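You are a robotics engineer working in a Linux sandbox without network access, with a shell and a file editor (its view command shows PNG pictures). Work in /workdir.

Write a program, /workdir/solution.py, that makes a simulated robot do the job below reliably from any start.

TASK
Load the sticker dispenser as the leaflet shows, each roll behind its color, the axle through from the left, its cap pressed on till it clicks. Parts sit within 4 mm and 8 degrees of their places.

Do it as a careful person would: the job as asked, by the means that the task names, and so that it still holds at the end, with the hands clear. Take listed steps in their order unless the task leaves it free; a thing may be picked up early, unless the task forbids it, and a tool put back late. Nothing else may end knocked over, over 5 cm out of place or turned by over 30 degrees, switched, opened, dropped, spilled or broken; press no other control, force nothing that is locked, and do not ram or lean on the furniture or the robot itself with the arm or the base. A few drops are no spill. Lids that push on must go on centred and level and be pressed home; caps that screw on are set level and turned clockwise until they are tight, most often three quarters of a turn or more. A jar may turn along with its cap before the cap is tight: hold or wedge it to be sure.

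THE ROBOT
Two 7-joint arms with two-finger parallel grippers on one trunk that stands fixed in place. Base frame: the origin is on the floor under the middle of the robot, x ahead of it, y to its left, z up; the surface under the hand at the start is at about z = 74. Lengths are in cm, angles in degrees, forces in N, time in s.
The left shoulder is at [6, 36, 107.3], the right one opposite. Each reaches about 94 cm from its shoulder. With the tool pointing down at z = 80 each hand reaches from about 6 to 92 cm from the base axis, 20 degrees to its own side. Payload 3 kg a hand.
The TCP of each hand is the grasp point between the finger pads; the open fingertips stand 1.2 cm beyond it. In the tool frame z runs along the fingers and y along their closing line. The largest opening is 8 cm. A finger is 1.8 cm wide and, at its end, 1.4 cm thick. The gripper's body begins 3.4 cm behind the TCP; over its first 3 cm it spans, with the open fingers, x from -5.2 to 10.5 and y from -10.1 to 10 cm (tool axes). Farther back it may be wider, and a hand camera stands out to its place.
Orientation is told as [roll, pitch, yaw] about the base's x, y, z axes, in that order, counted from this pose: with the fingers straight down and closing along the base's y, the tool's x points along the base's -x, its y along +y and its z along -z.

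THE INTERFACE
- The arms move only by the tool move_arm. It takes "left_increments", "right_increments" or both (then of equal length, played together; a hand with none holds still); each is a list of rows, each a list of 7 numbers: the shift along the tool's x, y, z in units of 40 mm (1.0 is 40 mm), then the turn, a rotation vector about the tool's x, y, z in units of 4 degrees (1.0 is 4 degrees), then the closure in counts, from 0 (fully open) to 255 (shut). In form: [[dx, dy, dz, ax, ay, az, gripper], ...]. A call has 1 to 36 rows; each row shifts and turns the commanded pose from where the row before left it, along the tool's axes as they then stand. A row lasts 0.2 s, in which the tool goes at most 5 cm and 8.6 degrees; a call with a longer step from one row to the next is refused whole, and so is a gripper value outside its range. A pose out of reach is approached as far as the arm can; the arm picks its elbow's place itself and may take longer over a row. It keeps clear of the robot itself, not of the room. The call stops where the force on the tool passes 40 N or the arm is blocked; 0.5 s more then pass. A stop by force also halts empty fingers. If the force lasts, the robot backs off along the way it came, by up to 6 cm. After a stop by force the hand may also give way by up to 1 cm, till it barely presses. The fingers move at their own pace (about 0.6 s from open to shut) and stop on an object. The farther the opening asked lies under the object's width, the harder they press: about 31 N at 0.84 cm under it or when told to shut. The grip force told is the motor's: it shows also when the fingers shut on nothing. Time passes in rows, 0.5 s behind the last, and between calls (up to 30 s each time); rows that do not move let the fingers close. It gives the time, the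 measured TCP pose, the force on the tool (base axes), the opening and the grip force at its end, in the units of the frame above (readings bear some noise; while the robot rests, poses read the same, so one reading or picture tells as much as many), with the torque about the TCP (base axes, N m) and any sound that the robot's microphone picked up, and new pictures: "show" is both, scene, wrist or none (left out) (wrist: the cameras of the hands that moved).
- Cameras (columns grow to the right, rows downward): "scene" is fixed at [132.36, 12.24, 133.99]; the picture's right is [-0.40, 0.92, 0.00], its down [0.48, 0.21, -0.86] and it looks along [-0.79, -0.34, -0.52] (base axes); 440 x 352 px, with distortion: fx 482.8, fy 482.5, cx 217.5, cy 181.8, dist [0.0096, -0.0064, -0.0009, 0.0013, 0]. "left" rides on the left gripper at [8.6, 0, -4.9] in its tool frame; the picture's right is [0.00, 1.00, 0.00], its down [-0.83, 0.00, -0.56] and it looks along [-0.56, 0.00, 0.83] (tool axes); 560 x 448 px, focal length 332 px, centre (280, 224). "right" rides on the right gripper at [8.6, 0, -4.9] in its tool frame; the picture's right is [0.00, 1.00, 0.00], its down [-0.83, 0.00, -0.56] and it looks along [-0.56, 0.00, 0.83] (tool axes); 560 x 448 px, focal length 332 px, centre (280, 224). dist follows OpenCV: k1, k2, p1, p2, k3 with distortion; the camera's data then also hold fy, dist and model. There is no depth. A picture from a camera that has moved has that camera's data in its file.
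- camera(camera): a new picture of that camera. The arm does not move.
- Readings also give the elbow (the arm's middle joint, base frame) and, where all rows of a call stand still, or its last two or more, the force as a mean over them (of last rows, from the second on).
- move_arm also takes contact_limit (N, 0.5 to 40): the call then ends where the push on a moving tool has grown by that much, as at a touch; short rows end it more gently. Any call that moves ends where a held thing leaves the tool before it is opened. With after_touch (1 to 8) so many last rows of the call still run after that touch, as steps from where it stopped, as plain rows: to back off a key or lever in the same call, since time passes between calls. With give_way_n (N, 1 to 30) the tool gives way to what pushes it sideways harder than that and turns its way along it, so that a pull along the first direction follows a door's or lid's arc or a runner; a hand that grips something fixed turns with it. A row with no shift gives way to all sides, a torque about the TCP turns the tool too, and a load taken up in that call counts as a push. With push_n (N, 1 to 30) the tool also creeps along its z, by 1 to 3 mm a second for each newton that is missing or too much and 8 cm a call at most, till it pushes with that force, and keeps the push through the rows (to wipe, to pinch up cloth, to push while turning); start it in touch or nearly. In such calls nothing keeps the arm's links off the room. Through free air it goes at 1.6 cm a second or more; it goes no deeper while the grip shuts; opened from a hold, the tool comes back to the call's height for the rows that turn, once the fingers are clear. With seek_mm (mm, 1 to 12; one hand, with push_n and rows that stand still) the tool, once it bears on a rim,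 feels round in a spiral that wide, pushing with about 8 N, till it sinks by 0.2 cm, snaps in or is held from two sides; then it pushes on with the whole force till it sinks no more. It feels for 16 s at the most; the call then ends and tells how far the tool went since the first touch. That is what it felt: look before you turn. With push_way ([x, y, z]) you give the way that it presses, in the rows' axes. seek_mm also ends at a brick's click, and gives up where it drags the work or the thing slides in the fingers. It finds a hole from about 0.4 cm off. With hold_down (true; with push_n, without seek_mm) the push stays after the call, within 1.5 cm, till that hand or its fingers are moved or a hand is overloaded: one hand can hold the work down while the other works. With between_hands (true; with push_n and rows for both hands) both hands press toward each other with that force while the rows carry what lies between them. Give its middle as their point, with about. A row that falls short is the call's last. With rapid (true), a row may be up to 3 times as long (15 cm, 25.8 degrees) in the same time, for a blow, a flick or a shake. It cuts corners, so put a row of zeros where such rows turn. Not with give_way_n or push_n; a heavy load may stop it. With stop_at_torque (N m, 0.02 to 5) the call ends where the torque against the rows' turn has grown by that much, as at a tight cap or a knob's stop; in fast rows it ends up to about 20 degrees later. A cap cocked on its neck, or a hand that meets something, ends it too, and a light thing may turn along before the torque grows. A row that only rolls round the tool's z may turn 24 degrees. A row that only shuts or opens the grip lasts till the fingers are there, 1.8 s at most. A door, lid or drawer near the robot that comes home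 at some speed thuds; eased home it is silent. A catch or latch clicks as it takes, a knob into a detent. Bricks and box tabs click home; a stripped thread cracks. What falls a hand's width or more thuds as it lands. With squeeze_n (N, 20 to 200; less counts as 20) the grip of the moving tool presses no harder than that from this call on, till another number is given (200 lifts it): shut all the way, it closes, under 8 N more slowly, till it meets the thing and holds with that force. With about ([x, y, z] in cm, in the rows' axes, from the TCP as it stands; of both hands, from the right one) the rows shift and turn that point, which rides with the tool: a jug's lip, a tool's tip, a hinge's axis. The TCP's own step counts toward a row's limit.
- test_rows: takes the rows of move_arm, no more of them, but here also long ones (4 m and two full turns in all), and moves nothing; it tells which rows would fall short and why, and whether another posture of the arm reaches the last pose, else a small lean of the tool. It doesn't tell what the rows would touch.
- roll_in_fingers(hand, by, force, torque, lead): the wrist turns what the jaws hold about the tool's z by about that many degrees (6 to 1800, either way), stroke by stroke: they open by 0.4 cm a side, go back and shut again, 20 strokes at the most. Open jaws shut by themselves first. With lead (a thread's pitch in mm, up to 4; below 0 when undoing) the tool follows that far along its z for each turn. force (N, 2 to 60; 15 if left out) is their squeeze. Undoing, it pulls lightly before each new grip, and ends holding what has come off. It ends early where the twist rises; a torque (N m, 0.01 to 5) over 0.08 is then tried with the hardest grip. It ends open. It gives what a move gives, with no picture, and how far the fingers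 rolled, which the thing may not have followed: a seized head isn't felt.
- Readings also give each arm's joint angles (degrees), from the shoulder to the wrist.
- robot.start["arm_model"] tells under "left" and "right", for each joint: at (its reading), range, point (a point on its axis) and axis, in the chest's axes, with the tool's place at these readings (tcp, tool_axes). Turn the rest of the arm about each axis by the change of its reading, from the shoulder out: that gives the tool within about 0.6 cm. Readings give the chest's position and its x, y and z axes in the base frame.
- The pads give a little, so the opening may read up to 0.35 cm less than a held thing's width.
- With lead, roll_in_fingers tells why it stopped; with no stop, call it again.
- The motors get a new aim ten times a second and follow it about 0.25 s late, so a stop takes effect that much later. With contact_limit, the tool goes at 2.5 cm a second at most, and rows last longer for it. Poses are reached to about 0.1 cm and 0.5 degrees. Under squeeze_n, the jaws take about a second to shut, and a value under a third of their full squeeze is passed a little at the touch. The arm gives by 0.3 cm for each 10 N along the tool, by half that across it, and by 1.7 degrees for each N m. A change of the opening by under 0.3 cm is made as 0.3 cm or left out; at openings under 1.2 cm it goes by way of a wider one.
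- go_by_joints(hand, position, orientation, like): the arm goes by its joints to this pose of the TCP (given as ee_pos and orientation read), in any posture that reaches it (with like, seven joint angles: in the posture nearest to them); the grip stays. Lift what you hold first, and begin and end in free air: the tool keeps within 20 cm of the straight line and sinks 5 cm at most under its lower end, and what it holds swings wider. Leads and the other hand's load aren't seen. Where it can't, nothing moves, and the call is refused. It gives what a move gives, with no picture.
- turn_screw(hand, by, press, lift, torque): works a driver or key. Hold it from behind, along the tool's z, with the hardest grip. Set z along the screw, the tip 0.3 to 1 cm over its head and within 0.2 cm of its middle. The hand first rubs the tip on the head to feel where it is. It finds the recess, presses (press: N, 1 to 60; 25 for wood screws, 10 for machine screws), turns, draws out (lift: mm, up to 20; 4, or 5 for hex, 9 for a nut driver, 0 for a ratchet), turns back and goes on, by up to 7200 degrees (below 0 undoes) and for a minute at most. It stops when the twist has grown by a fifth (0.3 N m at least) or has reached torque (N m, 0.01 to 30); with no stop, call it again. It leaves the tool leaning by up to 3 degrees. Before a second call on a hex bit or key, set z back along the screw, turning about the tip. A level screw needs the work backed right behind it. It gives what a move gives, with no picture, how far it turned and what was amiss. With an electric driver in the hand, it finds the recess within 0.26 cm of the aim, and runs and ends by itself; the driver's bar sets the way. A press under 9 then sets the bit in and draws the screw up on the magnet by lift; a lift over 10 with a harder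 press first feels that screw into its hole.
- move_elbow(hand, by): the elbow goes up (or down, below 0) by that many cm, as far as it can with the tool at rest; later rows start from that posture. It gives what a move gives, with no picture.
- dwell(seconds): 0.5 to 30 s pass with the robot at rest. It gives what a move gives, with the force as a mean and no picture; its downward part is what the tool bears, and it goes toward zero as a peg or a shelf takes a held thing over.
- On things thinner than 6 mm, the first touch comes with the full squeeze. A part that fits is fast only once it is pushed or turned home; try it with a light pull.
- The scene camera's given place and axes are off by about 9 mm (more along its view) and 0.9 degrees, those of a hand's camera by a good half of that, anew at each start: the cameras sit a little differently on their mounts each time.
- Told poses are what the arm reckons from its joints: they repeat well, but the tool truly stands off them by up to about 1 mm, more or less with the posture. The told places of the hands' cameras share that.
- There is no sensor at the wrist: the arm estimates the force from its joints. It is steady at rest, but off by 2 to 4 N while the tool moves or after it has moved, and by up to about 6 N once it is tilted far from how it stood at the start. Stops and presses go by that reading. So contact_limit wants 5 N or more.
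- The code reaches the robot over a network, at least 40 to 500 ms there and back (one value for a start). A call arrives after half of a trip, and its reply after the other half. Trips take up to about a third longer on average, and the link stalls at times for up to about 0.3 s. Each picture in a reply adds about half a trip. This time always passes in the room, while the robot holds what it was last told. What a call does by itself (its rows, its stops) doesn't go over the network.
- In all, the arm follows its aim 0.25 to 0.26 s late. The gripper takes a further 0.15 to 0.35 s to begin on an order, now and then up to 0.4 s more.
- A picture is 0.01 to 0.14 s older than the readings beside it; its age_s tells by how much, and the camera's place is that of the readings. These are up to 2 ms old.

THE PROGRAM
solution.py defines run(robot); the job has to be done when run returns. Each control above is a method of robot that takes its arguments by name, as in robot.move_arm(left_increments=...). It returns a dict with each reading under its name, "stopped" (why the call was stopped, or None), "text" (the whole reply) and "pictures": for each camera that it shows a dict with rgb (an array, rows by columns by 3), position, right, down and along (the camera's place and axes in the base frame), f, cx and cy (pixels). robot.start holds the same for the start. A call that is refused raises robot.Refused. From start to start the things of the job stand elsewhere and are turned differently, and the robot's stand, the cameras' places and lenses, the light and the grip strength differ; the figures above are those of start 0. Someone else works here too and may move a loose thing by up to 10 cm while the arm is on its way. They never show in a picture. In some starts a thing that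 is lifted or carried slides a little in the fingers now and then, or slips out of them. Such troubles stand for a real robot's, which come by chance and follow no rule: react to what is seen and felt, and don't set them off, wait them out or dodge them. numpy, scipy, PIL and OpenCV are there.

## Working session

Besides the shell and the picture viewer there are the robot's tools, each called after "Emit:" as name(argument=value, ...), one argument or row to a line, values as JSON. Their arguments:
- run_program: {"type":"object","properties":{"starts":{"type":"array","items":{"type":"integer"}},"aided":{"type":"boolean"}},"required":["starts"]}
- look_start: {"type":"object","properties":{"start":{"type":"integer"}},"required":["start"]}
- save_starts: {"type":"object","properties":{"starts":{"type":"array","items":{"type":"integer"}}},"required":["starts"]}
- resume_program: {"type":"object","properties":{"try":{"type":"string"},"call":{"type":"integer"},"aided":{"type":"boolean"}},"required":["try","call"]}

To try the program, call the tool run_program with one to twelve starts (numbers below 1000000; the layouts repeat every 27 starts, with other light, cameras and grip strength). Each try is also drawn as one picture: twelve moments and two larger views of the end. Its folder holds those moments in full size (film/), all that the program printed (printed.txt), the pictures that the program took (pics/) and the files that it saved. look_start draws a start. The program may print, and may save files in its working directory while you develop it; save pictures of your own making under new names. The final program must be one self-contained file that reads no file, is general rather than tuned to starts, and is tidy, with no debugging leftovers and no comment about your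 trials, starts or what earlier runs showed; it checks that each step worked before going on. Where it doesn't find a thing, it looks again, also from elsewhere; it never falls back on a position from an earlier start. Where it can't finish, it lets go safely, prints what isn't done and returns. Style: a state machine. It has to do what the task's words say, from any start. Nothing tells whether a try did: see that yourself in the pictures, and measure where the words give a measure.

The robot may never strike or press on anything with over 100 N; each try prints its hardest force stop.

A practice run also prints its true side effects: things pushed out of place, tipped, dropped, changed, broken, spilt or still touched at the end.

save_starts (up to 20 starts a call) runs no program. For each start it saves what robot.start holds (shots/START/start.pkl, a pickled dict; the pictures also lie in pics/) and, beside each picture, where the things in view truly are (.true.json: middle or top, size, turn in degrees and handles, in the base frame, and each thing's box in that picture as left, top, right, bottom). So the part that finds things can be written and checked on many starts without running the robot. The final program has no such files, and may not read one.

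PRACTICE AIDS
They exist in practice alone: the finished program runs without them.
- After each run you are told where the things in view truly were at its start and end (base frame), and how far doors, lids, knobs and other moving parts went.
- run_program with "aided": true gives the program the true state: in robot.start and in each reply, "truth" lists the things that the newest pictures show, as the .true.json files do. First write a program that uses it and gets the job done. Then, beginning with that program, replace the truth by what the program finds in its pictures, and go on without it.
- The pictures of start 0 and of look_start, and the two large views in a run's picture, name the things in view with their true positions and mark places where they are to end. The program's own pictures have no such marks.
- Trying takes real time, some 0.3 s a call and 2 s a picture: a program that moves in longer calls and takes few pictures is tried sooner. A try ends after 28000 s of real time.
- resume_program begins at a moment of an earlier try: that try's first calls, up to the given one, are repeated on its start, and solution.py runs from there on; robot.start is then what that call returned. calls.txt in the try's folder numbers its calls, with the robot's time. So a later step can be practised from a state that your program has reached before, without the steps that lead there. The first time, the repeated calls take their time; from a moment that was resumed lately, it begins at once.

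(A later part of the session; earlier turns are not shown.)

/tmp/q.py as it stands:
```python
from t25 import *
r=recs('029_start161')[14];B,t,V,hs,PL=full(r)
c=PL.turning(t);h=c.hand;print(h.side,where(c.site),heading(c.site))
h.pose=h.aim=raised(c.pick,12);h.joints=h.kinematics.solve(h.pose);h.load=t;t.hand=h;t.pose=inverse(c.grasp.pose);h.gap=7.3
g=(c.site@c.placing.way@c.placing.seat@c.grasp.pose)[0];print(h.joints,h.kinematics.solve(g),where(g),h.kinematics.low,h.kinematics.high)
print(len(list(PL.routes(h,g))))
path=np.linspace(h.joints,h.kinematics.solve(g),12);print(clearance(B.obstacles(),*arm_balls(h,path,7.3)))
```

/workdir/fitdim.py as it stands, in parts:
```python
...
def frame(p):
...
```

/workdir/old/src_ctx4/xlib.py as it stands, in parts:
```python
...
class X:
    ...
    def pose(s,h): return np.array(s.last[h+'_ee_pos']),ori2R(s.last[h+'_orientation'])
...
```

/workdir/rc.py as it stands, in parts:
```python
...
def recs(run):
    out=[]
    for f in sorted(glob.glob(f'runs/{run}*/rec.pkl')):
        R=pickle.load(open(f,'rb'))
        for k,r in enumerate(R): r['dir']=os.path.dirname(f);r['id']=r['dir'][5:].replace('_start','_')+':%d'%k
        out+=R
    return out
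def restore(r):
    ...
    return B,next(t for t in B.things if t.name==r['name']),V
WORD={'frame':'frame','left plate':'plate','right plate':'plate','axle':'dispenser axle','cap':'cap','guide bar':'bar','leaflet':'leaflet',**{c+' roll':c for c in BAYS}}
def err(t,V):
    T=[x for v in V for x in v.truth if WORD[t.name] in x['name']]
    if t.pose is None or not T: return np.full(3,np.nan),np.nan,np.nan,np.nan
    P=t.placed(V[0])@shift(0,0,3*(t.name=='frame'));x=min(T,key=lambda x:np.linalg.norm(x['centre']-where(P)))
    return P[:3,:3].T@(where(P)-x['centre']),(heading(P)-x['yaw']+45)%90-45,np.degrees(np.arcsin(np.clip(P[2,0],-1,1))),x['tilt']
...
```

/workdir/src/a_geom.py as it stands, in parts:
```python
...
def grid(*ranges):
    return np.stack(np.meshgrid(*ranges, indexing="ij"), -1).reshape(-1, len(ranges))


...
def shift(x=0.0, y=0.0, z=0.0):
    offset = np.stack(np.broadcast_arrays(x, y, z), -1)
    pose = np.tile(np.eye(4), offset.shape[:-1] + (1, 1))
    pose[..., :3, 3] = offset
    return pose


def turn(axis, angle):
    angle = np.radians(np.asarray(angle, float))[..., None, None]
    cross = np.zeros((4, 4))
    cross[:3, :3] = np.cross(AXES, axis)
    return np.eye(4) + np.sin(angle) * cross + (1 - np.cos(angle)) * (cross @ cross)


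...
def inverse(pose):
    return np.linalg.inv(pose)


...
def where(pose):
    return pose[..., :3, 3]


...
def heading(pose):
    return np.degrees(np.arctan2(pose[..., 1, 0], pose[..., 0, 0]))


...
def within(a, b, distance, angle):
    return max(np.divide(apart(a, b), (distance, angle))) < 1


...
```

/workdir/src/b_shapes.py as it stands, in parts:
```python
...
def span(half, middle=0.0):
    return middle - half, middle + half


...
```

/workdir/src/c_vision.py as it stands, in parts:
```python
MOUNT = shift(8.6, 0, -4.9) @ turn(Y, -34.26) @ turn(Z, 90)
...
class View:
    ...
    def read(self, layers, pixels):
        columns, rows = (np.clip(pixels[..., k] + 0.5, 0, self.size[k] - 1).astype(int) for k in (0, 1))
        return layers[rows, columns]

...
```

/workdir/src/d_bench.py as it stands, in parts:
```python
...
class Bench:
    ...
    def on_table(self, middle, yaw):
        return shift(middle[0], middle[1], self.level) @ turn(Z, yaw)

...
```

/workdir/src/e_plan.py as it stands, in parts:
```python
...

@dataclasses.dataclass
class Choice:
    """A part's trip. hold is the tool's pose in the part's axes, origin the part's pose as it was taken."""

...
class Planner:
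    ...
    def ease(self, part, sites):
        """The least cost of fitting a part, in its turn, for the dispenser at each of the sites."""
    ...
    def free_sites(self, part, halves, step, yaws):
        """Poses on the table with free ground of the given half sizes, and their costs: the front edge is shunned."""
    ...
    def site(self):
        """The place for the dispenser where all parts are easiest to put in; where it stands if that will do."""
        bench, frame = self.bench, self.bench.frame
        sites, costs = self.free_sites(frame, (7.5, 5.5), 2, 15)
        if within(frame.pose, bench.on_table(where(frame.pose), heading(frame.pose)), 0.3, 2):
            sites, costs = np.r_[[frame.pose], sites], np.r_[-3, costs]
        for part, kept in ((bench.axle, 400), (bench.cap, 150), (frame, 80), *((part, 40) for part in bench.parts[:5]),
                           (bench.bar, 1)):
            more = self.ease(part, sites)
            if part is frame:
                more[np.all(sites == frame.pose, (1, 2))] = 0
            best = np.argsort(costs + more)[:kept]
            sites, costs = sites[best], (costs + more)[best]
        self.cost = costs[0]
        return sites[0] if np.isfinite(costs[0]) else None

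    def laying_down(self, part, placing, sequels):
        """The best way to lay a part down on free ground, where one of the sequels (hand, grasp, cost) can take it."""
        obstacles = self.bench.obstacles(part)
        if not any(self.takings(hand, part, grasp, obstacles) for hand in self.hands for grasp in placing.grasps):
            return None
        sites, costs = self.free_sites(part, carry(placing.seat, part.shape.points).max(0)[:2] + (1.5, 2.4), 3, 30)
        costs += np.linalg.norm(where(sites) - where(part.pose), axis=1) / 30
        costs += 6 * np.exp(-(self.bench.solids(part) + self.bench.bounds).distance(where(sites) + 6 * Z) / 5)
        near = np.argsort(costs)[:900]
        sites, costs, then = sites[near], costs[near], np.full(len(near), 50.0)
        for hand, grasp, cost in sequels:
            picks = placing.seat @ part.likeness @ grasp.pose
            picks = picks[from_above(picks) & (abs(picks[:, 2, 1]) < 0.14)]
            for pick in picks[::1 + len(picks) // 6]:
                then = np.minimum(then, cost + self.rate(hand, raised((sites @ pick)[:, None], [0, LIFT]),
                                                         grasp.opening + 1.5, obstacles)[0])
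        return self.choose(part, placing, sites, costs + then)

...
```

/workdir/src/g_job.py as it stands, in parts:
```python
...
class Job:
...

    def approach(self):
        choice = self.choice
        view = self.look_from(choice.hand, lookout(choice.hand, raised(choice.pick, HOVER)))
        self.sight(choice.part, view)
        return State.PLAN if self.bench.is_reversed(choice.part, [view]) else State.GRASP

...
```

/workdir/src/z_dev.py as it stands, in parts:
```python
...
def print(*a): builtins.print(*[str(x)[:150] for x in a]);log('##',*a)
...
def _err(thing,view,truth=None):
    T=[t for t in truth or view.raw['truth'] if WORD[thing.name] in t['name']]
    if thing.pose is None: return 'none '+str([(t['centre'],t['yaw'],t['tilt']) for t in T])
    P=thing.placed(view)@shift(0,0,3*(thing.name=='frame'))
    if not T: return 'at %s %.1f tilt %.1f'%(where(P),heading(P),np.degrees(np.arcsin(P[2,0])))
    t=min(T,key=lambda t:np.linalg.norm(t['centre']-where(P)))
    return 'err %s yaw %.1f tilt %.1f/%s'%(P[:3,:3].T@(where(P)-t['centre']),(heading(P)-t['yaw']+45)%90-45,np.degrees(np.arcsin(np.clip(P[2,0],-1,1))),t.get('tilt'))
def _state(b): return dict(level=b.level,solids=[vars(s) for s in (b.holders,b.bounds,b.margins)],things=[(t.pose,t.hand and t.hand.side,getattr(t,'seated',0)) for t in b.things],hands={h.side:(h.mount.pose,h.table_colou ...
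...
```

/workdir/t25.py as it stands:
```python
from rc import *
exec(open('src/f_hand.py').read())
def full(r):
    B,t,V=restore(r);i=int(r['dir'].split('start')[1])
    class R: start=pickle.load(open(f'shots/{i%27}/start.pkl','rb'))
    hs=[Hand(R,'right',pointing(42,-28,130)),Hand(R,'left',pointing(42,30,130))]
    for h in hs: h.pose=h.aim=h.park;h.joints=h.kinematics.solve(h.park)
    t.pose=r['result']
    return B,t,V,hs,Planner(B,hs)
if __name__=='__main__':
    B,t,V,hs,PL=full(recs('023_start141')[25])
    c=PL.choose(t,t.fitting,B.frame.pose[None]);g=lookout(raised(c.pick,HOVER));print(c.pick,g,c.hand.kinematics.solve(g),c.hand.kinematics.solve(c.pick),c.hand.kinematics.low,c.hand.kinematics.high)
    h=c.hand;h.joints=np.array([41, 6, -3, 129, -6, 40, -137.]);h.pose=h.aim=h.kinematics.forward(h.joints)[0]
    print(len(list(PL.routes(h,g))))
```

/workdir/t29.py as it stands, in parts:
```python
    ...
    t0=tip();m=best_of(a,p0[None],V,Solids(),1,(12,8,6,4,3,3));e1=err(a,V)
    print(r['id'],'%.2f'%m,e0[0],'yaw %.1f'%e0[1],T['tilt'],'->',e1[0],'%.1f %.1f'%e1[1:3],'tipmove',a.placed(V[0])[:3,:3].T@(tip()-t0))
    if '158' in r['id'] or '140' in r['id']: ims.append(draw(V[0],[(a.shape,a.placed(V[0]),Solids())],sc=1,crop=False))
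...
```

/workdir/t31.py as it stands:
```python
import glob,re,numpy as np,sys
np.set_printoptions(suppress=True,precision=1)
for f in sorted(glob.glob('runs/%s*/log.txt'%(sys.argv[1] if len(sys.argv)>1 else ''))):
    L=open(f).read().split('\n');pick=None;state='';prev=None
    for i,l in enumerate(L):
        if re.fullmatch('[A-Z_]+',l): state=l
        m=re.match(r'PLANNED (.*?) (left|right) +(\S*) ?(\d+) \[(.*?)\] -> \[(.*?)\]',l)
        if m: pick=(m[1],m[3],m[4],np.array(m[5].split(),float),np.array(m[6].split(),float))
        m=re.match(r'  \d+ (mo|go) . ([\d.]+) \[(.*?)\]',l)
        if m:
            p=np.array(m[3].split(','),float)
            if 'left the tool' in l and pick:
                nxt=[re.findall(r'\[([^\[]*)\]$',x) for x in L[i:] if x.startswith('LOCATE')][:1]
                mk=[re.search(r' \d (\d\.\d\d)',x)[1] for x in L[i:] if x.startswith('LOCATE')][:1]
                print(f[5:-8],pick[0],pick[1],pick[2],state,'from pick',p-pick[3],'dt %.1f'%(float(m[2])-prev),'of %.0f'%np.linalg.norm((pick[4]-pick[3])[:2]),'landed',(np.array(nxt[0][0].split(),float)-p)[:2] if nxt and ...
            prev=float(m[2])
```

```bash
cd /workdir && cat > ed.py <<'EOF'
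import glob
def _f(a):
    fs=[f for f in sorted(glob.glob('src/*.py')) if a in open(f).read()];assert len(fs)==1,(fs,a);return fs[0]
def sub(a,b,n=1):
    f=_f(a);s=open(f).read();assert n==0 or s.count(a)==1,('many',a);open(f,'w').write(s.replace(a,b))
def cut(a,z,b):
    f=_f(a);s=open(f).read();assert s.count(a)==1,('many',a);i=s.index(a);j=s.index(z,i+1) if z else len(s);open(f,'w').write(s[:i]+b+s[j:])
EOF
sed -i "s/sub('[a-g]_[a-z]*',/sub(/" q.py; python q.py 2>&1 | tail -1; cat > t11.sh <<'EOF'
export OMP_NUM_THREADS=1; (python t11.py $(seq 100 113) > /tmp/o1 2>&1 & python t11.py $(seq 114 126) > /tmp/o2 2>&1; wait; cat /tmp/o1 /tmp/o2 | sed 's/  */ /g' | cut -c1-${1:-150})
EOF
sh t11.sh
```

```text
100 5+3s 7.7 [ 66 -19] -7 -> [42 0] -90 r9:2.0 r4:0.0 r4:0.0 l0:0.1 l0:0.0 l0:0.0 l3:1.8 Tl[ 54 -18] r1:0.9 l0:0.2
101 7+3s 5.9 [ 55 -28] 31 -> [42 -8] -90 l0:1.0 r4:0.0 r4:0.0 l0:0.0 l0:0.0 l0:0.0 l3:1.5 Tr[ 57 -27] r1:0.6 l0:0.1
102 5+3s 7.8 [ 58 -20] 75 -> [ 58 -18] -30 r0:0.1 r0:0.0 r0:0.0 l0:0.0 l0:0.0 l1:0.0 l0:2.1 Tl[51 0] r1:0.7 r0:0.2
103 3+2s 14.5 [ 60 -24] 93 -> [38 -8] 105 r0:1.5 r0:0.0 r0:0.0 l1:0.2 l1:0.0 l1:0.9 r1:1.9 Tr[ 60 -21] l2:1.5 r0:0.1
104 4+3s 5.2 [ 62 -20] -153 -> [ 58 -16] -15 r3:0.0 r4:0.0 r0:0.0 l0:0.0 l1:0.0 l1:0.0 l0:0.7 Tl[39 -3] r1:0.8 l0:0.2
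105 5+3s 12.3 [ 56 -27] 87 -> [ 56 -26] -15 r0:0.0 r0:0.0 r0:0.0 l1:0.0 l1:0.0 r0:4.2 l1:4.7 Tr[36 -6] r1:0.9 r0:0.2
106 6+3s 6.1 [ 63 -20] -162 -> [46 2] 90 r0:0.0 r0:0.0 r0:0.0 l1:0.0 r0:0.0 l1:0.0 r1:0.4 Tl[ 63 -21] l0:0.8 l3:0.3
107 2+2s 6.9 [81 5] -16 -> [60 2] -90 l1:1.0 l0:0.0 l0:0.0 r1:0.0 r1:0.0 r1:0.0 l1:0.6 Tr[ 69 -12] r0:0.6 r3:0.2
108 5+2s 9.2 [ 56 -26] 179 -> [46 -6] 90 r0:0.3 r0:0.0 r0:0.0 l1:0.0 l1:0.6 l1:0.0 r1:0.6 Tl[ 57 -24] l1:0.8 r1:1.6
109 5+3s 4.8 [ 61 -15] -8 -> [ 60 -14] -15 r0:0.0 r0:0.0 r0:0.1 l0:0.0 r1:0.0 l0:0.0 l0:0.8 Tl[45 0] r1:0.9 l0:0.2
110 4+3s 7.8 [ 60 -23] -7 -> [ 56 -20] -15 r0:0.0 r0:0.0 r0:0.0 l0:0.0 l0:0.0 l1:0.0 l1:3.9 Tl[42 -3] r1:0.8 r3:0.2
111 5+3s 9.0 [ 63 -25] -168 -> [ 56 -22] -30 r3:0.0 r0:0.0 r0:0.0 l0:0.0 l0:0.0 l1:0.8 l3:2.0 Tl[39 -6] r1:0.6 r0:0.2
112 4+2s 8.7 [ 55 -35] -20 -> [ 46 -10] 90 r0:0.3 r0:0.0 r0:0.0 l1:0.0 l1:0.0 l1:0.0 r1:0.9 Tr[ 57 -30] l0:0.6 r1:1.5
113 4+3s 9.3 [ 62 -21] -113 -> [42 0] 90 r9:1.0 r0:0.0 r1:0.8 l1:0.1 r0:0.0 l1:0.1 r1:1.5 Tr[ 66 -21] l0:1.1 l3:0.2
114 6+3s 7.0 [ 63 -24] 26 -> [42 -6] -90 r6:0.8 r4:0.0 r4:0.0 l0:0.0 l0:0.0 l0:0.0 l3:1.5 Tl[ 63 -24] r1:0.6 l0:0.2
115 5+3s 6.4 [ 54 -23] 175 -> [ 54 -24] -30 r3:0.0 r0:0.0 r0:0.0 l0:0.0 l0:0.0 l0:1.4 l0:0.8 Tl[39 -6] r1:0.5 r0:0.2
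116 5+3s 4.5 [ 56 -16] -92 -> [ 56 -18] -15 r3:0.0 r0:0.0 r0:0.0 l1:0.0 l0:0.0 l1:0.0 l0:0.7 Tl[36 -3] r1:0.8 l3:0.1
117 5+3s 9.7 [ 75 -26] -92 -> [ 60 -24] -30 r3:0.0 r0:0.0 r0:0.0 l0:0.0 r0:0.4 r0:1.7 l0:3.8 Tl[45 -6] r1:0.6 r2:1.6
118 4+3s 4.7 [ 65 -10] 101 -> [ 58 -12] -15 l3:0.0 l0:0.0 r0:0.0 l0:0.0 r0:0.0 l0:0.0 l0:1.1 Tl[36 3] r1:0.6 r0:0.2
119 7+2s 9.0 [ 70 -18] 4 -> [ 68 -16] -45 r0:0.0 r1:0.8 r3:1.4 l0:0.0 r1:0.0 r0:0.0 l3:4.5 Tl[60 6] r2:1.0 r0:0.1
120 4+2s 8.3 [ 78 -20] -13 -> [44 -2] -90 r9:1.0 r5:0.8 r4:0.0 l0:0.0 r1:0.0 l0:0.0 l3:1.5 Tr[ 63 -21] r1:0.8 l1:1.3
121 6+3s 3.7 [ 58 -15] -2 -> [ 54 -16] -15 r0:0.0 r0:0.0 r0:0.0 l1:0.0 l1:0.0 l0:0.0 l1:0.7 Tl[39 3] r1:0.5 l0:0.2
122 5+3s 4.8 [ 60 -22] 15 -> [ 56 -18] -15 r0:0.0 r0:0.0 r0:0.0 l0:0.0 l0:0.0 l0:0.0 l0:0.8 Tl[45 0] r1:0.7 l0:0.2
123 5+3s 6.6 [ 58 -23] -110 -> [ 56 -22] -15 r3:0.0 r0:0.0 r0:0.0 l0:0.0 l1:0.0 l1:0.0 l1:3.6 Tl[36 -3] r1:1.0 r0:0.2
124 6+3s 4.9 [ 63 -17] -65 -> [ 58 -16] -15 r0:0.0 r0:0.0 r0:0.0 l0:0.0 l0:0.0 l0:0.0 l0:1.0 Tl[42 0] r1:0.7 l3:0.3
125 2+3s 10.0 [78 -5] 43 -> [46 -8] -60 r0:0.0 l0:0.0 l0:0.0 r1:0.1 r0:0.0 r0:0.5 l3:2.2 Tr[75 -6] r0:0.6 l0:0.2
126 3+2s 11.1 [ 69 -12] -143 -> [42 4] 90 r9:1.0 l5:0.8 l3:1.4 l1:0.0 r0:0.0 r0:0.0 r3:2.1 Tl[ 69 -12] l2:1.3 l3:0.2
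```

```bash
cd /workdir && cp old/src_ctx8/e_plan.py old/src_ctx8/b_shapes.py src/ && cat > q.py <<'EOF'
from ed import *
cut('''        for part, kept in ((bench.axle, 400)''','''    def laying_down''','''        for part, kept in ((bench.axle, 400), (bench.cap, 150), (frame, 60)):
            more = self.ease(part, sites)
            if part is frame:
                more[np.all(sites == frame.pose, (1, 2))] = 0
            best = np.argsort(costs + more)[:kept]
            sites, costs, ground = sites[best], (costs + more)[best], (ground + (more if part is frame else 0))[best]
        roughly = (sites[:, None] @ SLOP).reshape(-1, 4, 4)
        costs = ground + sum(np.minimum(self.ease(part, roughly), 200) for part in bench.parts).reshape(-1, 8).mean(1)
        self.cost = costs.min()
        return sites[costs.argmin()] if costs.min() < 200 else None

''')
sub('''        sites, costs = self.free_sites(frame, (7.5, 5.5), 2, 15)
''','''        sites, ground = self.free_sites(frame, (7.5, 5.5), 2, 15)
''')
sub('''            sites, costs = np.r_[[frame.pose], sites], np.r_[-3, costs]
''','''            sites, ground = np.r_[[frame.pose], sites], np.r_[-3, ground]
        costs = ground
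''')
sub('''

@dataclasses.dataclass''','''# How far off its site the dispenser may come to stand.
SLOP = (shift(*grid(span(0.5), span(0.5)).T)[:, None] @ turn(Z, span(1.2))).reshape(-1, 4, 4)


@dataclasses.dataclass''')
EOF
python q.py 2>&1 | tail -1; sh t11.sh
```

```text
Traceback (most recent call last):
 File "/workdir/t11.py", line 20, in <module>
 cost=PL.ease(p,s[None],0)[0]
 ~~~~~~~^^^^^^^^^^^^^
TypeError: Planner.ease() takes 3 positional arguments but 4 were given
Traceback (most recent call last):
 File "/workdir/t11.py", line 20, in <module>
 cost=PL.ease(p,s[None],0)[0]
 ~~~~~~~^^^^^^^^^^^^^
TypeError: Planner.ease() takes 3 positional arguments but 4 were given
```

```bash
cd /workdir && cat > q.py <<'EOF'
from ed import *
cut('''        sites, ground = self.free_sites(frame''','''    def laying_down''','''        sites, costs = self.free_sites(frame, (7.5, 5.5), 2, 15)
        if within(frame.pose, bench.on_table(where(frame.pose), heading(frame.pose)), 0.3, 2):
            sites, costs = np.r_[[frame.pose], sites], np.r_[-3, costs]
        for part, kept in ((bench.axle, 400), (bench.cap, 150), (frame, 50)):
            more = self.ease(part, sites)
            if part is frame:
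                more[np.all(sites == frame.pose, (1, 2))] = 0
            best = np.argsort(costs + more)[:kept]
            sites, costs = sites[best], (costs + more)[best]
        for part in bench.parts:
            more = self.ease(part, (sites[:, None] @ SLOP).reshape(-1, 4, 4))
            costs += np.minimum(more, 200).reshape(-1, len(SLOP)).mean(1)
        self.cost = costs.min()
        return sites[costs.argmin()] if costs.min() < 200 else None

''')
EOF
python q.py 2>&1 | tail -1; sed -i 's/PL.ease(p,s\[None\],0)/PL.ease(p,s[None])/' t11.py; sh t11.sh
```

```text
100 14+3s 8.8 [ 66 -19] -7 -> [42 -2] -90 r9:2.0 r4:0.0 r4:0.0 l0:0.1 l0:0.2 l0:0.0 l3:1.7 Tl[ 54 -18] r1:0.9 l0:0.2
101 16+3s 6.2 [ 55 -28] 31 -> [ 42 -10] -90 l0:1.0 r4:0.0 r4:0.0 l0:0.0 l0:0.1 l0:0.0 l3:1.4 Tl[ 57 -27] r1:0.6 l0:0.1
102 12+3s 4.7 [ 58 -20] 75 -> [ 58 -18] 165 r0:0.1 r0:0.0 r0:0.0 l0:0.0 l0:0.0 l1:0.0 r0:1.2 Tl[51 0] l1:0.5 r0:0.2
103 9+2s 10.3 [ 60 -24] 93 -> [38 -6] 105 r0:1.2 r0:0.0 r0:0.0 l1:0.1 l1:0.0 l1:0.3 r1:1.3 Tr[ 60 -21] l2:1.8 r0:0.1
104 12+3s 4.5 [ 62 -20] -153 -> [ 58 -16] -15 r3:0.0 r4:0.0 r0:0.0 l0:0.0 l1:0.0 l1:0.0 l0:0.7 Tl[39 -3] r1:0.8 l0:0.2
105 12+3s 4.9 [ 56 -27] 87 -> [ 52 -24] -15 r0:0.6 r0:0.0 r0:0.0 l1:0.0 l1:0.0 l1:0.0 l0:0.8 Tr[36 -9] r1:0.8 r0:0.2
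106 13+2s 4.4 [ 63 -20] -162 -> [48 0] 90 r0:0.0 r0:0.0 r0:0.0 l1:0.0 r0:0.4 l1:0.1 r1:0.4 Tr[ 63 -21] l0:0.7 l3:0.3
107 6+2s 5.5 [81 5] -16 -> [60 4] -90 l1:1.0 l0:0.0 l0:0.0 r1:0.0 r1:0.0 r1:0.0 l1:0.6 Tl[ 69 -12] r1:0.6 r3:0.2
108 12+2s 6.6 [ 56 -26] 179 -> [46 -6] 90 r0:0.3 r0:0.0 r0:0.0 l1:0.0 l1:0.6 l1:0.0 r1:0.6 Tl[ 57 -24] l1:0.8 r1:1.6
109 13+3s 4.8 [ 61 -15] -8 -> [ 60 -14] -15 r0:0.0 r0:0.0 r0:0.1 l0:0.0 r1:0.0 l0:0.0 l0:0.8 Tl[45 0] r1:0.9 l0:0.2
110 11+3s 3.9 [ 60 -23] -7 -> [ 54 -20] -15 r0:0.0 r0:0.0 r0:0.0 l0:0.0 l0:0.0 l1:0.0 l0:0.8 Tl[42 -3] r0:0.7 r3:0.2
111 11+2s 8.9 [ 63 -25] -168 -> [ 56 -22] -30 r3:0.0 r0:0.0 r0:0.0 l0:0.0 l0:0.0 l1:0.8 l3:2.0 Tl[39 -6] r1:0.6 r0:0.2
112 9+2s 7.3 [ 55 -35] -20 -> [ 46 -12] 90 r0:0.4 r0:0.0 r0:0.0 l1:0.0 l1:0.7 l1:0.1 r0:1.0 Tr[ 57 -30] l0:0.6 r1:1.5
113 10+2s 8.5 [ 62 -21] -113 -> [44 0] 90 r9:1.0 r0:0.0 r1:0.8 l1:0.1 r0:0.0 l1:0.4 r1:1.3 Tr[ 66 -21] l0:0.9 l3:0.2
114 16+3s 6.2 [ 63 -24] 26 -> [44 -6] 90 r0:0.1 r0:0.0 r0:0.0 l1:0.0 l1:0.7 l1:0.1 r1:0.7 Tr[ 63 -24] l0:0.9 l3:0.2
115 15+3s 4.2 [ 54 -23] 175 -> [ 54 -20] -15 r3:0.0 r0:0.0 r0:0.0 l0:0.0 l0:0.0 l0:0.0 l0:0.6 Tl[39 -6] r1:0.8 r0:0.2
116 12+3s 3.6 [ 56 -16] -92 -> [ 58 -18] -15 r3:0.0 r0:0.0 r0:0.0 l1:0.0 l0:0.0 l1:0.0 l1:0.7 Tl[36 -3] r1:0.9 l3:0.1
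117 11+3s 11.2 [ 75 -26] -92 -> [38 -6] -90 r3:0.4 r4:0.0 r4:0.0 l0:0.0 l0:0.0 l0:0.0 l3:2.5 Tr[ 60 -27] r1:1.1 r5:1.6
118 11+3s 4.6 [ 65 -10] 101 -> [ 58 -12] -15 l3:0.0 l0:0.0 r0:0.0 l0:0.0 r0:0.0 l0:0.0 l0:1.1 Tl[36 3] r1:0.6 r0:0.2
119 7+2s 14.1 [ 70 -18] 4 -> [ 68 -16] -45 r0:0.0 r1:0.8 r3:1.4 l0:0.0 r1:0.0 r0:0.0 l3:4.5 Tl[60 6] r2:1.0 r0:0.1
120 11+2s 7.7 [ 78 -20] -13 -> [44 -2] 90 r9:1.0 r1:0.9 r0:0.0 l1:0.0 r0:0.0 l1:0.8 r1:0.6 Tr[ 63 -21] l0:0.9 r0:1.0
121 14+3s 2.8 [ 58 -15] -2 -> [ 54 -18] -15 r0:0.0 r0:0.0 r0:0.0 l1:0.0 l1:0.0 l0:0.0 l1:0.6 Tl[42 0] r1:0.6 l0:0.2
122 11+3s 3.9 [ 60 -22] 15 -> [ 56 -18] -15 r0:0.0 r0:0.0 r0:0.0 l0:0.0 l0:0.0 l0:0.0 l0:0.8 Tl[45 0] r1:0.7 l0:0.2
123 12+2s 4.3 [ 58 -23] -110 -> [ 54 -22] -30 r3:0.0 r0:0.0 r0:0.0 l0:0.0 l1:0.0 l0:0.0 l0:1.2 Tl[36 -3] r1:0.6 l0:0.2
124 15+3s 4.3 [ 63 -17] -65 -> [ 58 -18] -15 r0:0.0 r0:0.0 r0:0.0 l0:0.0 l0:0.0 l0:0.0 l1:1.0 Tl[42 0] r1:0.8 l3:0.3
125 7+2s 9.0 [78 -5] 43 -> [46 -8] -60 r0:0.0 l0:0.0 l0:0.0 r1:0.1 r0:0.0 r0:0.5 l3:2.2 Tr[75 -6] r0:0.6 l0:0.2
126 8+2s 12.1 [ 69 -12] -143 -> [42 4] 90 r9:1.0 l5:0.8 l3:1.4 l1:0.0 r0:0.0 r0:0.0 r3:2.1 Tl[ 69 -12] l2:1.3 l3:0.2
```

```bash
cd /workdir && cat > t35.py <<'EOF'
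from rc import *
for run in sys.argv[1:]:
  for r in recs(run.replace('_','_start')):
    th=r['things'][7]
    if r['name']=='axle' and r['state'] in('search','approach') and os.environ.get('ALL'):
        B,t,V=restore(r);t.pose=r['result'];T=[x for v in V for x in v.truth if 'dispenser axle' in x['name']]
        print('   ',r['id'],r['state'],'%.2f'%r['mark'],where(t.pose),'%.1f %.1f'%(heading(t.pose),np.degrees(np.arcsin(t.pose[2,0]))),T and (T[0]['centre'],T[0]['yaw'],T[0]['tilt']))
    if r['name']=='frame' and r['state']=='carry' and th[1]:
        B,t,V=restore(r);a=B.axle;e=err(a,V);print(r['id'],th[1],'held err',e[0],'yaw %.1f tilt %.1f/%s'%e[1:])
EOF
ALL=1 python t35.py 031_179 031_180 031_182 031_177 031_178| sed 's/  */ /g'; python t35.py 033 | sed 's/  */ /g'
```

```text
 031_179:30 approach 0.53 [68.99 3.38 76.28] -141.8 0.0 ([69.2, 3.4, 76.3], -52.0, 90)
 031_179:31 search 0.53 [69.21 3.26 76.28] -142.0 0.0 ([69.2, 3.3, 76.3], 128.0, 90)
 031_179:32 approach 0.51 [69.11 3.32 76.28] -141.9 0.0 ([69.2, 3.3, 76.3], 128.0, 90)
031_179:34 left held err [ 0.17 -0.17 0.47] yaw 2.4 tilt -0.2/95
 031_180:27 approach 0.58 [67.7 0.66 76.28] -174.6 0.0 ([67.9, 0.6, 76.3], -85.0, 90)
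 031_180:28 search 0.51 [65.74 5.37 74.89] -164.9 -2.5 ([65.8, 5.3, 74.8], -73.0, 93)
 031_180:29 approach 0.53 [65.65 5.4 74.89] -164.7 -2.5 ([65.8, 5.3, 74.8], -73.0, 93)
031_180:31 left held err [ 0.13 -0.23 0.17] yaw -0.6 tilt -0.2/90
031_180:33 left held err [ 0.22 -0.09 0.16] yaw 0.3 tilt -0.1/90
 031_182:29 approach 0.64 [ 57.26 -15.64 76.28] 179.5 0.0 ([57.2, -15.5, 76.3], -90.0, 90)
 031_182:30 search 0.50 [ 60.23 -15.12 74.52] 82.7 -4.1 ([60.2, -14.9, 75.1], 174.0, 90)
 031_182:31 approach 0.37 [ 59.98 -15.09 74.52] 85.6 -4.1 ([60.2, -14.9, 75.1], 174.0, 90)
031_182:33 right held err [-0. 0.04 -0.34] yaw 0.5 tilt 0.0/86
031_182:35 right held err [ 0.44 -0.02 -0.05] yaw -0.5 tilt 0.0/88
 031_182:36 search 0.48 [ 59.99 -15.56 74.64] 85.2 -2.9 ([59.9, -15.4, 75.1], 176.0, 90)
 031_182:37 approach 0.39 [ 60.22 -15.62 74.64] 83.1 -2.9 ([59.9, -15.4, 75.1], 176.0, 90)
031_182:39 right held err [-0.1 -0.18 -0.16] yaw -1.6 tilt -0.2/87
031_182:41 right held err [-0.04 -0.13 0.57] yaw 0.6 tilt 0.2/92
 031_182:43 search 0.53 [ 60.17 -15.53 74.93] 83.2 -0.5 ([60.2, -15.4, 75.1], 173.0, 90)
 031_182:44 approach 0.48 [ 60.21 -15.51 74.93] 83.0 -0.5 ([60.2, -15.4, 75.1], 173.0, 90)
031_182:46 right held err [-0.15 -0.09 0.01] yaw -0.9 tilt -0.1/90
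031_182:48 right held err [-0.37 -0.01 0.41] yaw 0.4 tilt 0.0/92
 031_182:49 search 0.50 [ 60.2 -15.5 74.8] 83.3 -2.7 ([60.2, -15.4, 75.1], 174.0, 90)
 031_182:50 approach 0.37 [ 60.48 -15.49 74.8 ] 81.1 -2.7 ([60.2, -15.4, 75.1], 174.0, 90)
031_182:52 right held err [ 0.08 -0.22 -0.07] yaw -1.4 tilt -0.0/88
031_182:54 right held err [ 0.04 -0.18 -0.05] yaw -0.9 tilt -0.1/88
 031_177:29 approach 0.60 [57.24 -9.57 76.28] 177.1 0.0 ([57.2, -9.4, 76.3], -93.0, 90)
 031_177:30 search 0.51 [54.18 -6.94 74.8 ] 116.3 -2.7 ([54.1, -7.1, 75.1], 27.0, 90)
 031_177:31 approach 0.48 [53.98 -7.12 74.8 ] 117.3 -2.7 ([54.1, -7.1, 75.1], 27.0, 90)
 031_177:32 search 0.47 [35.84 -2.92 75.14] 117.8 1.0 ([36.0, -3.0, 74.8], 23.0, 93)
 031_177:33 approach 0.48 [35.96 -2.88 75.14] 116.6 1.0 ([36.0, -3.0, 74.8], 23.0, 93)
 031_177:34 search 0.55 [36.03 -3.14 74.8 ] 118.2 -2.7 ([36.0, -3.2, 74.8], 24.0, 93)
 031_177:35 approach 0.42 [35.76 -3.42 74.8 ] 119.8 -2.7 ([36.0, -3.2, 74.8], 24.0, 93)
031_177:37 left held err [-0.02 0.32 0.11] yaw 0.4 tilt 0.0/90
 031_178:27 approach 0.62 [60.02 -6.02 76.28] -176.4 0.0 ([60.0, -5.9, 76.3], -86.0, 90)
 031_178:28 search 0.53 [58.61 -7.15 75.06] 94.1 -9.1 ([58.7, -7.1, 75.4], -167.0, 97)
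 031_178:29 approach 0.54 [58.71 -7.07 75.06] 94.4 -9.1 ([58.7, -7.1, 75.4], -167.0, 97)
 031_178:30 search 0.64 [42.02 -3.73 74.8 ] -178.0 -2.7 ([42.1, -3.7, 74.8], 73.0, 93)
 031_178:31 approach 0.52 [42.08 -3.84 74.8 ] -178.0 -2.7 ([42.1, -3.7, 74.8], 73.0, 93)
031_178:33 left held err [-0.09 0.18 0.08] yaw 1.1 tilt -0.1/90
033_400:29 right held err [ 0.07 -0.04 0.03] yaw -1.2 tilt -0.0/90
033_401:29 left held err [-0.21 0.2 0.18] yaw -14.2 tilt -0.0/93
033_402:31 right held err [ 0.06 0.04 -0.12] yaw 1.1 tilt -0.0/90
033_403:29 right held err [-0.09 -0.21 -0.04] yaw -1.8 tilt -0.1/90
033_404:29 left held err [-0.1 0.21 -0.2 ] yaw -0.8 tilt -0.2/90
033_405:29 right held err [ 0.15 -0.14 -0.05] yaw -0.8 tilt 0.0/90
033_407:29 left held err [-0.17 0.22 -0.17] yaw -0.9 tilt -0.0/90
033_408:31 right held err [ 0.04 -0.12 -0.05] yaw -1.2 tilt 0.1/90
033_409:33 right held err [ 0.04 -0.1 0.01] yaw -1.9 tilt -0.0/90
033_410:29 right held err [ 0.04 -0.08 0.02] yaw -1.7 tilt 0.0/90
033_411:31 left held err [ 0.32 -0.2 -0.17] yaw -1.0 tilt 0.1/90
```

```bash
cd /workdir && awk '/^BACK_UP/{n++} n==1' runs/031_start182/log.txt | grep -v "^TRACK" | sed 's/ mo / /; s/(right hand)//; s/, /,/g' | grep -E "TOUCH|##|INSERT" | head -16 | cut -c1-110; echo; awk '/^BACK_UP/{n++} n==1' runs/033_start401/log.txt | sed 's/ mo / /; s/(left hand)//; s/, /,/g' | sed -n '/INSERT/,/RELEASE/p' | cut -c1-110
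```

```text
INSERT
  234 r 475.4 [42.69,-19.78,78.37] F [-1.0,-0.8,-2.8] g 2.09  row 24 : TOUCH,as far along as the tool got 
  239 r 483.4 [42.71,-16.69,78.54] F [-0.4,-0.4,-2.4] g 2.09  row 10 : TOUCH,as far along as the tool got 
  243 r 489.0 [42.63,-16.44,78.43] F [-1.0,-1.7,-1.9] g 2.09  row 5 : TOUCH,as far along as the tool got 
  248 r 495.9 [42.67,-16.31,78.43] F [-2.0,-2.9,0.0] g 2.09  row 4 : TOUCH,as far along as the tool got 
  253 r 502.9 [42.76,-16.06,78.51] F [0.1,-1.2,-4.2] g 2.09  row 4 : TOUCH,as far along as the tool got 
  256 r 507.4 [42.62,-15.93,78.46] F [-0.1,-1.9,-2.0] g 2.1  row 4 : TOUCH,as far along as the tool got 
  261 r 514.7 [42.68,-15.87,78.38] F [-2.0,-2.3,-0.3] g 2.09  row 3 : TOUCH,as far along as the tool got 
  266 r 521.5 [42.37,-15.88,78.5] F [-0.1,-0.8,-4.7] g 2.09  row 3 : TOUCH,as far along as the tool got 
  271 r 528.2 [43.13,-15.75,78.49] F [-2.1,-1.2,-3.7] g 2.09  row 3 : TOUCH,as far along as the tool got 
  276 r 535.2 [42.28,-15.86,78.51] F [-0.9,-0.3,-2.3] g 2.09  row 3 : TOUCH,as far along as the tool got 
  281 r 541.9 [43.2,-15.68,78.46] F [-1.4,-0.7,-3.7] g 2.09  row 3 : TOUCH,as far along as the tool got 
## Setback in INSERT: the axle does not go in

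INSERT
  188 l 301.2 [36.54,-10.66,78.5] F [1.5,0.3,2.2] g 2.12   
  189 l 302.0 [36.46,-10.68,78.38] F [0.8,0.2,2.3] g 2.12   
  190 l 302.8 [36.55,-10.64,78.47] F [0.0,0.5,1.2] g 2.12   
  191 l 303.6 [36.45,-10.69,78.41] F [0.7,0.3,0.3] g 2.12   
  192 l 305.7 [38.65,-11.3,78.41] F [2.0,0.3,0.5] g 2.12  row 7 : TOUCH,as far along as the tool got 
  193 l 306.7 [37.89,-11.01,78.38] F [1.2,0.1,0.1] g 2.12   
  194 l 307.5 [37.9,-10.97,78.46] F [1.4,1.0,0.5] g 2.12   
  195 l 308.4 [37.9,-11.02,78.41] F [1.3,1.7,0.5] g 2.12   
  196 l 314.8 [51.57,-14.66,78.43] F [-0.4,-2.3,0.4] g 2.12   
RELEASE
INSERT
  221 l 354.1 [39.16,-3.01,82.27] F [0.8,-0.3,1.9] g 2.14   
  222 l 357.4 [39.11,-3.05,75.87] F [0.2,-0.3,2.7] g 2.14   
RELEASE
```

```bash
cd /workdir && cat > t36.py <<'EOF'
from rc import *
import collections
n=collections.Counter()
for run in ('02','03'):
  for r in recs(run):
    if r['state']=='carry' and r['name']=='frame':
        held=[i for i,t in enumerate(r['things']) if t[1]]
        if not held: continue
        pic=r['views'][0]['pic'];told=shift(*pic['position']);told[:3,:3]=np.c_[pic['right'],pic['down'],pic['along']];P=told@inverse(MOUNT)@r['things'][held[0]][0]
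    if r['state']=='carry' and r['name']!='frame' and r['views'][0]['truth']:
        i=[i for i,t in enumerate(r['things']) if t[1]][0]
        pic=r['views'][0]['pic'];told=shift(*pic['position']);told[:3,:3]=np.c_[pic['right'],pic['down'],pic['along']];tool=told@inverse(MOUNT);P=tool@r['things'][i][0];Q=tool@r['result']
        T=[x for x in r['views'][0]['truth'] if WORD[r['name']] in x['name']]
        if not T: continue
        x=min(T,key=lambda x:np.linalg.norm(x['centre']-where(P)));e=P[:3,:3].T@(where(P)-x['centre']);f=P[:3,:3].T@(where(Q)-x['centre']);n[r['name'].split()[-1]]+=1
        tilt=min(x['tilt']%90,90-x['tilt']%90)
        if np.hypot(e[0],e[2])>.42 or tilt>3.5 or abs(P-Q).max()>0: print(r['id'],r['name'],e,'tilt',x['tilt'],'->',f if abs(P-Q).max()>0 else '','%.1f'%np.degrees(np.arcsin(Q[2,0])))
print(n)
EOF
python t36.py 2>&1 | sed 's/  */ /g' | tail -50
```

```text
025_157:3 left plate [-0.15 -0.05 -0.17] tilt 0 -> [-0.02 -0.05 0.12] -1.6
025_157:8 right plate [-0.1 -0.01 -0.04] tilt 1 -> [ 0.02 -0.02 0.23] -2.8
025_157:13 green roll [-0.19 0.17 -0.32] tilt 90 -> [-0.16 0.18 -0.1 ] 1.1
025_157:18 yellow roll [-0.17 0.16 -0.19] tilt 90 -> [-0.2 0.16 -0.09] 1.9
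025_157:23 red roll [-0.23 0.14 -0.2 ] tilt 90 -> [-0.2 0.15 -0.01] 3.5
025_157:38 guide bar [-0.16 0.2 -0.15] tilt 1 -> [-0.11 0.21 -0.23] 1.3
025_158:3 left plate [ 0.11 -0.01 -0.03] tilt 0 -> [-0.1 -0.02 0.07] 1.8
025_158:8 right plate [-0.11 0.01 -0.07] tilt 0 -> [0.07 0.03 0.04] -1.8
025_158:15 green roll [ 0.15 -0.17 -0.22] tilt 90 -> [ 0.11 -0.17 0.06] -2.7
025_158:20 yellow roll [-0.26 0.2 -0.24] tilt 90 -> [-0.2 0.2 -0.06] 0.2
025_158:25 red roll [ 0.2 -0.16 -0.4 ] tilt 90 -> [ 0.18 -0.16 0. ] 0.3
025_158:50 guide bar [-0.06 0.04 0.06] tilt 0 -> [ 0.07 0.05 -0.08] -0.7
025_159:3 left plate [ 0.06 -0.03 -0.02] tilt 0 -> [-0.04 -0.03 0.18] 2.2
025_159:8 right plate [ 0.19 -0.06 0.05] tilt 0 -> [-0.04 -0.05 0.22] 2.4
025_159:13 green roll [ 0.16 -0.15 -0.38] tilt 90 -> [ 0.2 -0.15 0.03] -0.1
025_159:18 yellow roll [ 0.02 -0.15 -0.21] tilt 90 -> [ 0.1 -0.15 -0.05] 0.1
025_159:23 red roll [ 0.13 -0.15 -0.1 ] tilt 90 -> [ 0.07 -0.15 -0. ] 0.1
025_159:38 guide bar [ 0.22 -0.1 -0.1 ] tilt 0 -> [ 0.18 -0.1 0.05] 0.5
025_160:3 left plate [-0.08 -0.01 -0.08] tilt 0 -> [-0. -0.01 0.2 ] -1.9
025_160:8 right plate [-0.06 0.02 -0.07] tilt 0 -> [0.04 0.02 0.19] -2.3
025_160:13 green roll [-0.13 0.11 -0.26] tilt 90 -> [-0.14 0.11 -0.11] 1.1
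025_160:18 yellow roll [-0.15 0.07 -0.32] tilt 90 -> [-0.21 0.07 -0.08] 1.1
025_160:23 red roll [-0.21 0.17 -0.21] tilt 90 -> [-0.21 0.17 -0.07] 1.0
025_160:38 guide bar [-0.23 0.12 -0.13] tilt 1 -> [-0.15 0.13 -0.09] 0.4
028_163:6 left plate [ 0.01 0.03 -0.08] tilt 134 -> 46.0
028_163:15 right plate [ 0.05 -0.05 -0.06] tilt 133 -> 46.2
028_163:17 right plate [ 0.77 -0.07 0.21] tilt 148 -> [ 0.07 -0.06 0.05] 33.1
028_166:16 right plate [ 0.25 -0.05 0.09] tilt 94 -> nan
028_166:22 right plate [ 0.03 -0.02 0.05] tilt 70 -> 70.1
028_167:12 right plate [-0.13 0.07 0.08] tilt 0 -> [ 0.34 0.06 -0.08] -8.8
028_167:14 right plate [ 0.27 0.07 -0.09] tilt 8 -> [-0.1 0.07 0.01] 8.3
031_177:54 guide bar [ 0.04 0.16 -0.17] tilt 90 -> [-0.73 0.17 -0.36] -1.0
031_177:56 guide bar [-0.71 0.2 -0.32] tilt 90 -> 0.1
031_179:33 axle [ 0.17 -0.17 0.47] tilt 95 -> -0.2
031_182:15 green roll [-0.23 0.14 -0.36] tilt 90 -> 0.1
031_182:25 red roll [-0.26 0.12 -0.38] tilt 90 -> 0.0
031_182:32 axle [-0. 0.04 -0.34] tilt 86 -> 0.0
031_182:34 axle [ 0.44 -0.02 -0.05] tilt 88 -> 0.0
031_182:40 axle [-0.04 -0.13 0.57] tilt 92 -> 0.2
031_182:47 axle [-0.37 -0.01 0.41] tilt 92 -> 0.0
033_401:13 green roll [-0.15 0.15 -0.46] tilt 90 -> -0.2
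033_401:35 cap [-0.19 0.1 0.01] tilt 86 -> -0.2
033_404:35 cap [-0.2 0.04 -0.02] tilt 86 -> 0.1
033_405:40 guide bar [ 0.01 0.08 -0.01] tilt 0 -> [ 0.21 0.1 -0.17] 1.0
033_408:25 red roll [ 0.3 -0.15 -0.39] tilt 90 -> -0.1
033_409:17 green roll [-0.3 0.12 -0.41] tilt 90 -> -0.1
033_409:39 cap [-0.38 0.16 -0.19] tilt 87 -> 0.3
033_409:44 guide bar [ 0.02 0.12 -0.08] tilt 0 -> [ 0.23 0.14 -0.08] -0.1
033_411:37 cap [-0.15 0.01 -0.02] tilt 86 -> 0.0
Counter({'roll': 147, 'plate': 130, 'bar': 38, 'cap': 37, 'axle': 32})
```

```bash
cd /workdir && sed -i "s/if np.hypot(e\[0\],e\[2\])>.42 or tilt>3.5 or abs(P-Q).max()>0:/if (e[2]>.17 or abs(e[0])>.4 or tilt>(1.5 if 'plate' in r['name'] or 'bar' in r['name'] else 4.5)) and r['id'][:3] not in('028','031'):/" t36.py; python t36.py 2>&1 | sed 's/  */ /g; s/->.*//' | tail -40; python t31.py 0 2>&1 | tail -45 | cut -c1-120
```

```text
020_104:40 cap [-0.18 -0.09 -0.35] tilt 66 
020_107:40 cap [-0.13 -0.11 -0.36] tilt 66 
020_113:40 cap [-0.16 0.03 -0.03] tilt 66 
020_125:40 cap [-0.1 -0.15 -0.39] tilt 66 
020_130:40 cap [0.06 0.11 0.2 ] tilt 66 
020_131:43 cap [-0.12 -0.12 -0.25] tilt 66 
020_132:42 cap [-0.15 -0. -0.3 ] tilt 66 
020_133:46 cap [-0.07 0.01 -0.14] tilt 114 
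022_140:50 guide bar [ 0.42 0.12 -3.61] tilt 146 
022_142:20 yellow roll [-0.61 -0.13 0.29] tilt 148 
022_142:22 yellow roll [-1.12 -0.13 -0.36] tilt 159 
022_142:31 yellow roll [ 1.22 0.16 -0.26] tilt 170 
023_142:17 left plate [-0.25 -0.02 0.13] tilt 113 
025_153:42 guide bar [ 1.16 -0.08 0.16] tilt 1 
025_153:46 guide bar [ 0.6 -0.18 -0.12] tilt 1 
033_401:28 axle [-0.2 0.2 0.18] tilt 93 
Counter({'roll': 147, 'plate': 130, 'bar': 38, 'cap': 37, 'axle': 32})
016_start113 right plate  5 GRASP from pick [-0.1  0.1 12. ] dt 1.9 of 25 landed  []
017_start101 left plate  4 GRASP from pick [-0.1  0.1  3.1] dt 1.7 of 30 landed  []
017_start101 green roll  0 GRASP from pick [ 0.2 -0.2 11.8] dt 1.6 of 22 landed  []
018_start113 right plate  6 GRASP from pick [-0.  -0.   3.1] dt 1.4 of 38 landed  []
020_start113 cap  3 CARRY from pick [-11.2   9.   12. ] dt 3.4 of 25 landed  ['0.38']
020_start131 red roll  0 GRASP from pick [0.1 0.  7. ] dt 2.0 of 19 landed  ['0.54']
020_start133 green roll  1 GRASP from pick [ 0.1 -0.2  6.8] dt 2.2 of 19 landed  ['0.56']
020_start133 cap turn 0 CARRY from pick [ 0.5  0.2 11.1] dt 1.6 of 6 landed  ['0.65']
023_start141 frame  0 GRASP from pick [-0.   0.1  8.4] dt 1.9 of 27 landed [ 0.4 -1.3] ['0.70']
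023_start142 frame  0 GRASP from pick [-0.2 -0.   6.9] dt 1.9 of 3 landed [0.4 1.3] ['0.63']
023_start142 left plate  4 GRASP from pick [0.1 0.  7.6] dt 1.8 of 19 landed [-3.  -0.3] ['0.39']
023_start142 left plate turn[] 0 CARRY from pick [ 0.1 -0.1 11.8] dt 1.5 of 0 landed [-0.1 -0.1] ['0.44']
023_start142 left plate turn[] 0 CARRY from pick [0.  0.2 7.1] dt 3.5 of 0 landed [0.1 0.4] ['0.40']
023_start142 left plate  9 GRASP from pick [ 0.2 -0.   6.1] dt 1.6 of 24 landed [-2.7  0.8] ['0.39']
023_start142 left plate  9 CARRY from pick [-20.3   2.8  25. ] dt 5.4 of 24 landed [ 1.4 11.9] ['0.31']
023_start146 green roll  0 CARRY from pick [ 1.5  1.1 11.7] dt 2.0 of 22 landed [ 0.3 -0.8] ['0.54']
023_start147 guide bar  0 CARRY from pick [-2.3 -0.  11.9] dt 1.6 of 17 landed [0.9 0.1] ['0.73']
025_start152 guide bar  3 GRASP from pick [0.1 0.  9. ] dt 1.8 of 15 landed [-0.5 -0.4] ['0.71']
025_start154 red roll  1 GRASP from pick [ 0.  -0.2  5.4] dt 1.7 of 19 landed [-0.1  0.3] ['0.56']
025_start154 red roll  1 GRASP from pick [ 0.1 -0.3  7.2] dt 2.0 of 19 landed [0.1 0.3] ['0.56']
025_start158 green roll  0 GRASP from pick [ 0.2 -0.1  6.1] dt 1.5 of 25 landed [-0.1  0.1] ['0.60']
025_start158 cap  1 GRASP from pick [-0.   0.1 12.1] dt 1.1 of 22 landed [2.1 7.8] ['0.53']
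025_start158 guide bar  0 GRASP from pick [-0.1 -0.   6.5] dt 1.5 of 21 landed [ 0.1 -1.8] ['0.68']
025_start159 cap turn[0] 0 CARRY from pick [ 0.1  0.2 11.5] dt 1.6 of 2 landed [-5.  -4.3] ['0.55']
028_start162 left plate  0 CARRY from pick [-5.3  1.7 12.1] dt 1.8 of 31 landed [-10.3  -9.8] ['0.12']
028_start163 left plate turn[] 0 INSERT from pick [-43.2  16.1   0.3] dt 3.5 of 46 landed [0.5 0.4] ['0.49']
028_start165 left plate  0 GRASP from pick [-0.   0.1  5.7] dt 1.5 of 18 landed [0. 0.] ['0.71']
028_start166 right plate  8 CARRY from pick [-16.4  14.2  15.2] dt 2.1 of 37 landed [4.1 1.1] ['0.38']
029_start161 right plate turn[] 0 INSERT from pick [ 6.6 12.1  3.6] dt 1.9 of 16 landed [-0.6  2.1] ['0.75']
029_start161 right plate turn[] 0 GRASP from pick [-0.2  0.2  9. ] dt 1.8 of 10 landed [ 0.1 -0. ] ['0.77']
029_start170 frame  0 CARRY from pick [ 0.4  0.1 12.1] dt 2.8 of 1 landed [-1.1 -1.2] ['0.82']
029_start170 right plate turn[0] 2 CARRY from pick [-0.9 -1.2 22. ] dt 5.5 of 3 landed [-4.7 -2.5] ['0.72']
031_start179 cap turn[0] 0 GRASP from pick [-0.3 -0.   8. ] dt 1.8 of 20 landed [-1.3 -0.5] ['0.46']
031_start179 cap  0 GRASP from pick [ 0.1 -0.   7.2] dt 1.8 of 28 landed [-6.5  3.8] ['0.54']
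031_start179 guide bar  0 GRASP from pick [-0.1  0.2 12. ] dt 1.4 of 17 landed [ 1.  -2.6] ['0.65']
031_start179 guide bar turn[] 0 GRASP from pick [0. 0. 5.] dt 1.3 of 22 landed [-0.  -0.2] ['0.65']
033_start406 green roll  1 GRASP from pick [ 0.2 -0.1  6.9] dt 1.4 of 26 landed [-0.4  0.1] ['0.52']
033_start406 green roll  0 GRASP from pick [-0.1  0.2  8.7] dt 1.9 of 26 landed [ 0.9 -0.1] ['0.54']
033_start408 frame  3 GRASP from pick [ 0.  -0.   6.9] dt 1.7 of 9 landed [-0.3  1.4] ['0.75']
033_start409 green roll  1 GRASP from pick [ 0.1 -0.2  6.1] dt 1.4 of 20 landed [-0.2  0.2] ['0.52']
033_start409 green roll  1 GRASP from pick [ 0.1 -0.2  6.3] dt 1.3 of 20 landed [-0.1  0. ] ['0.54']
```

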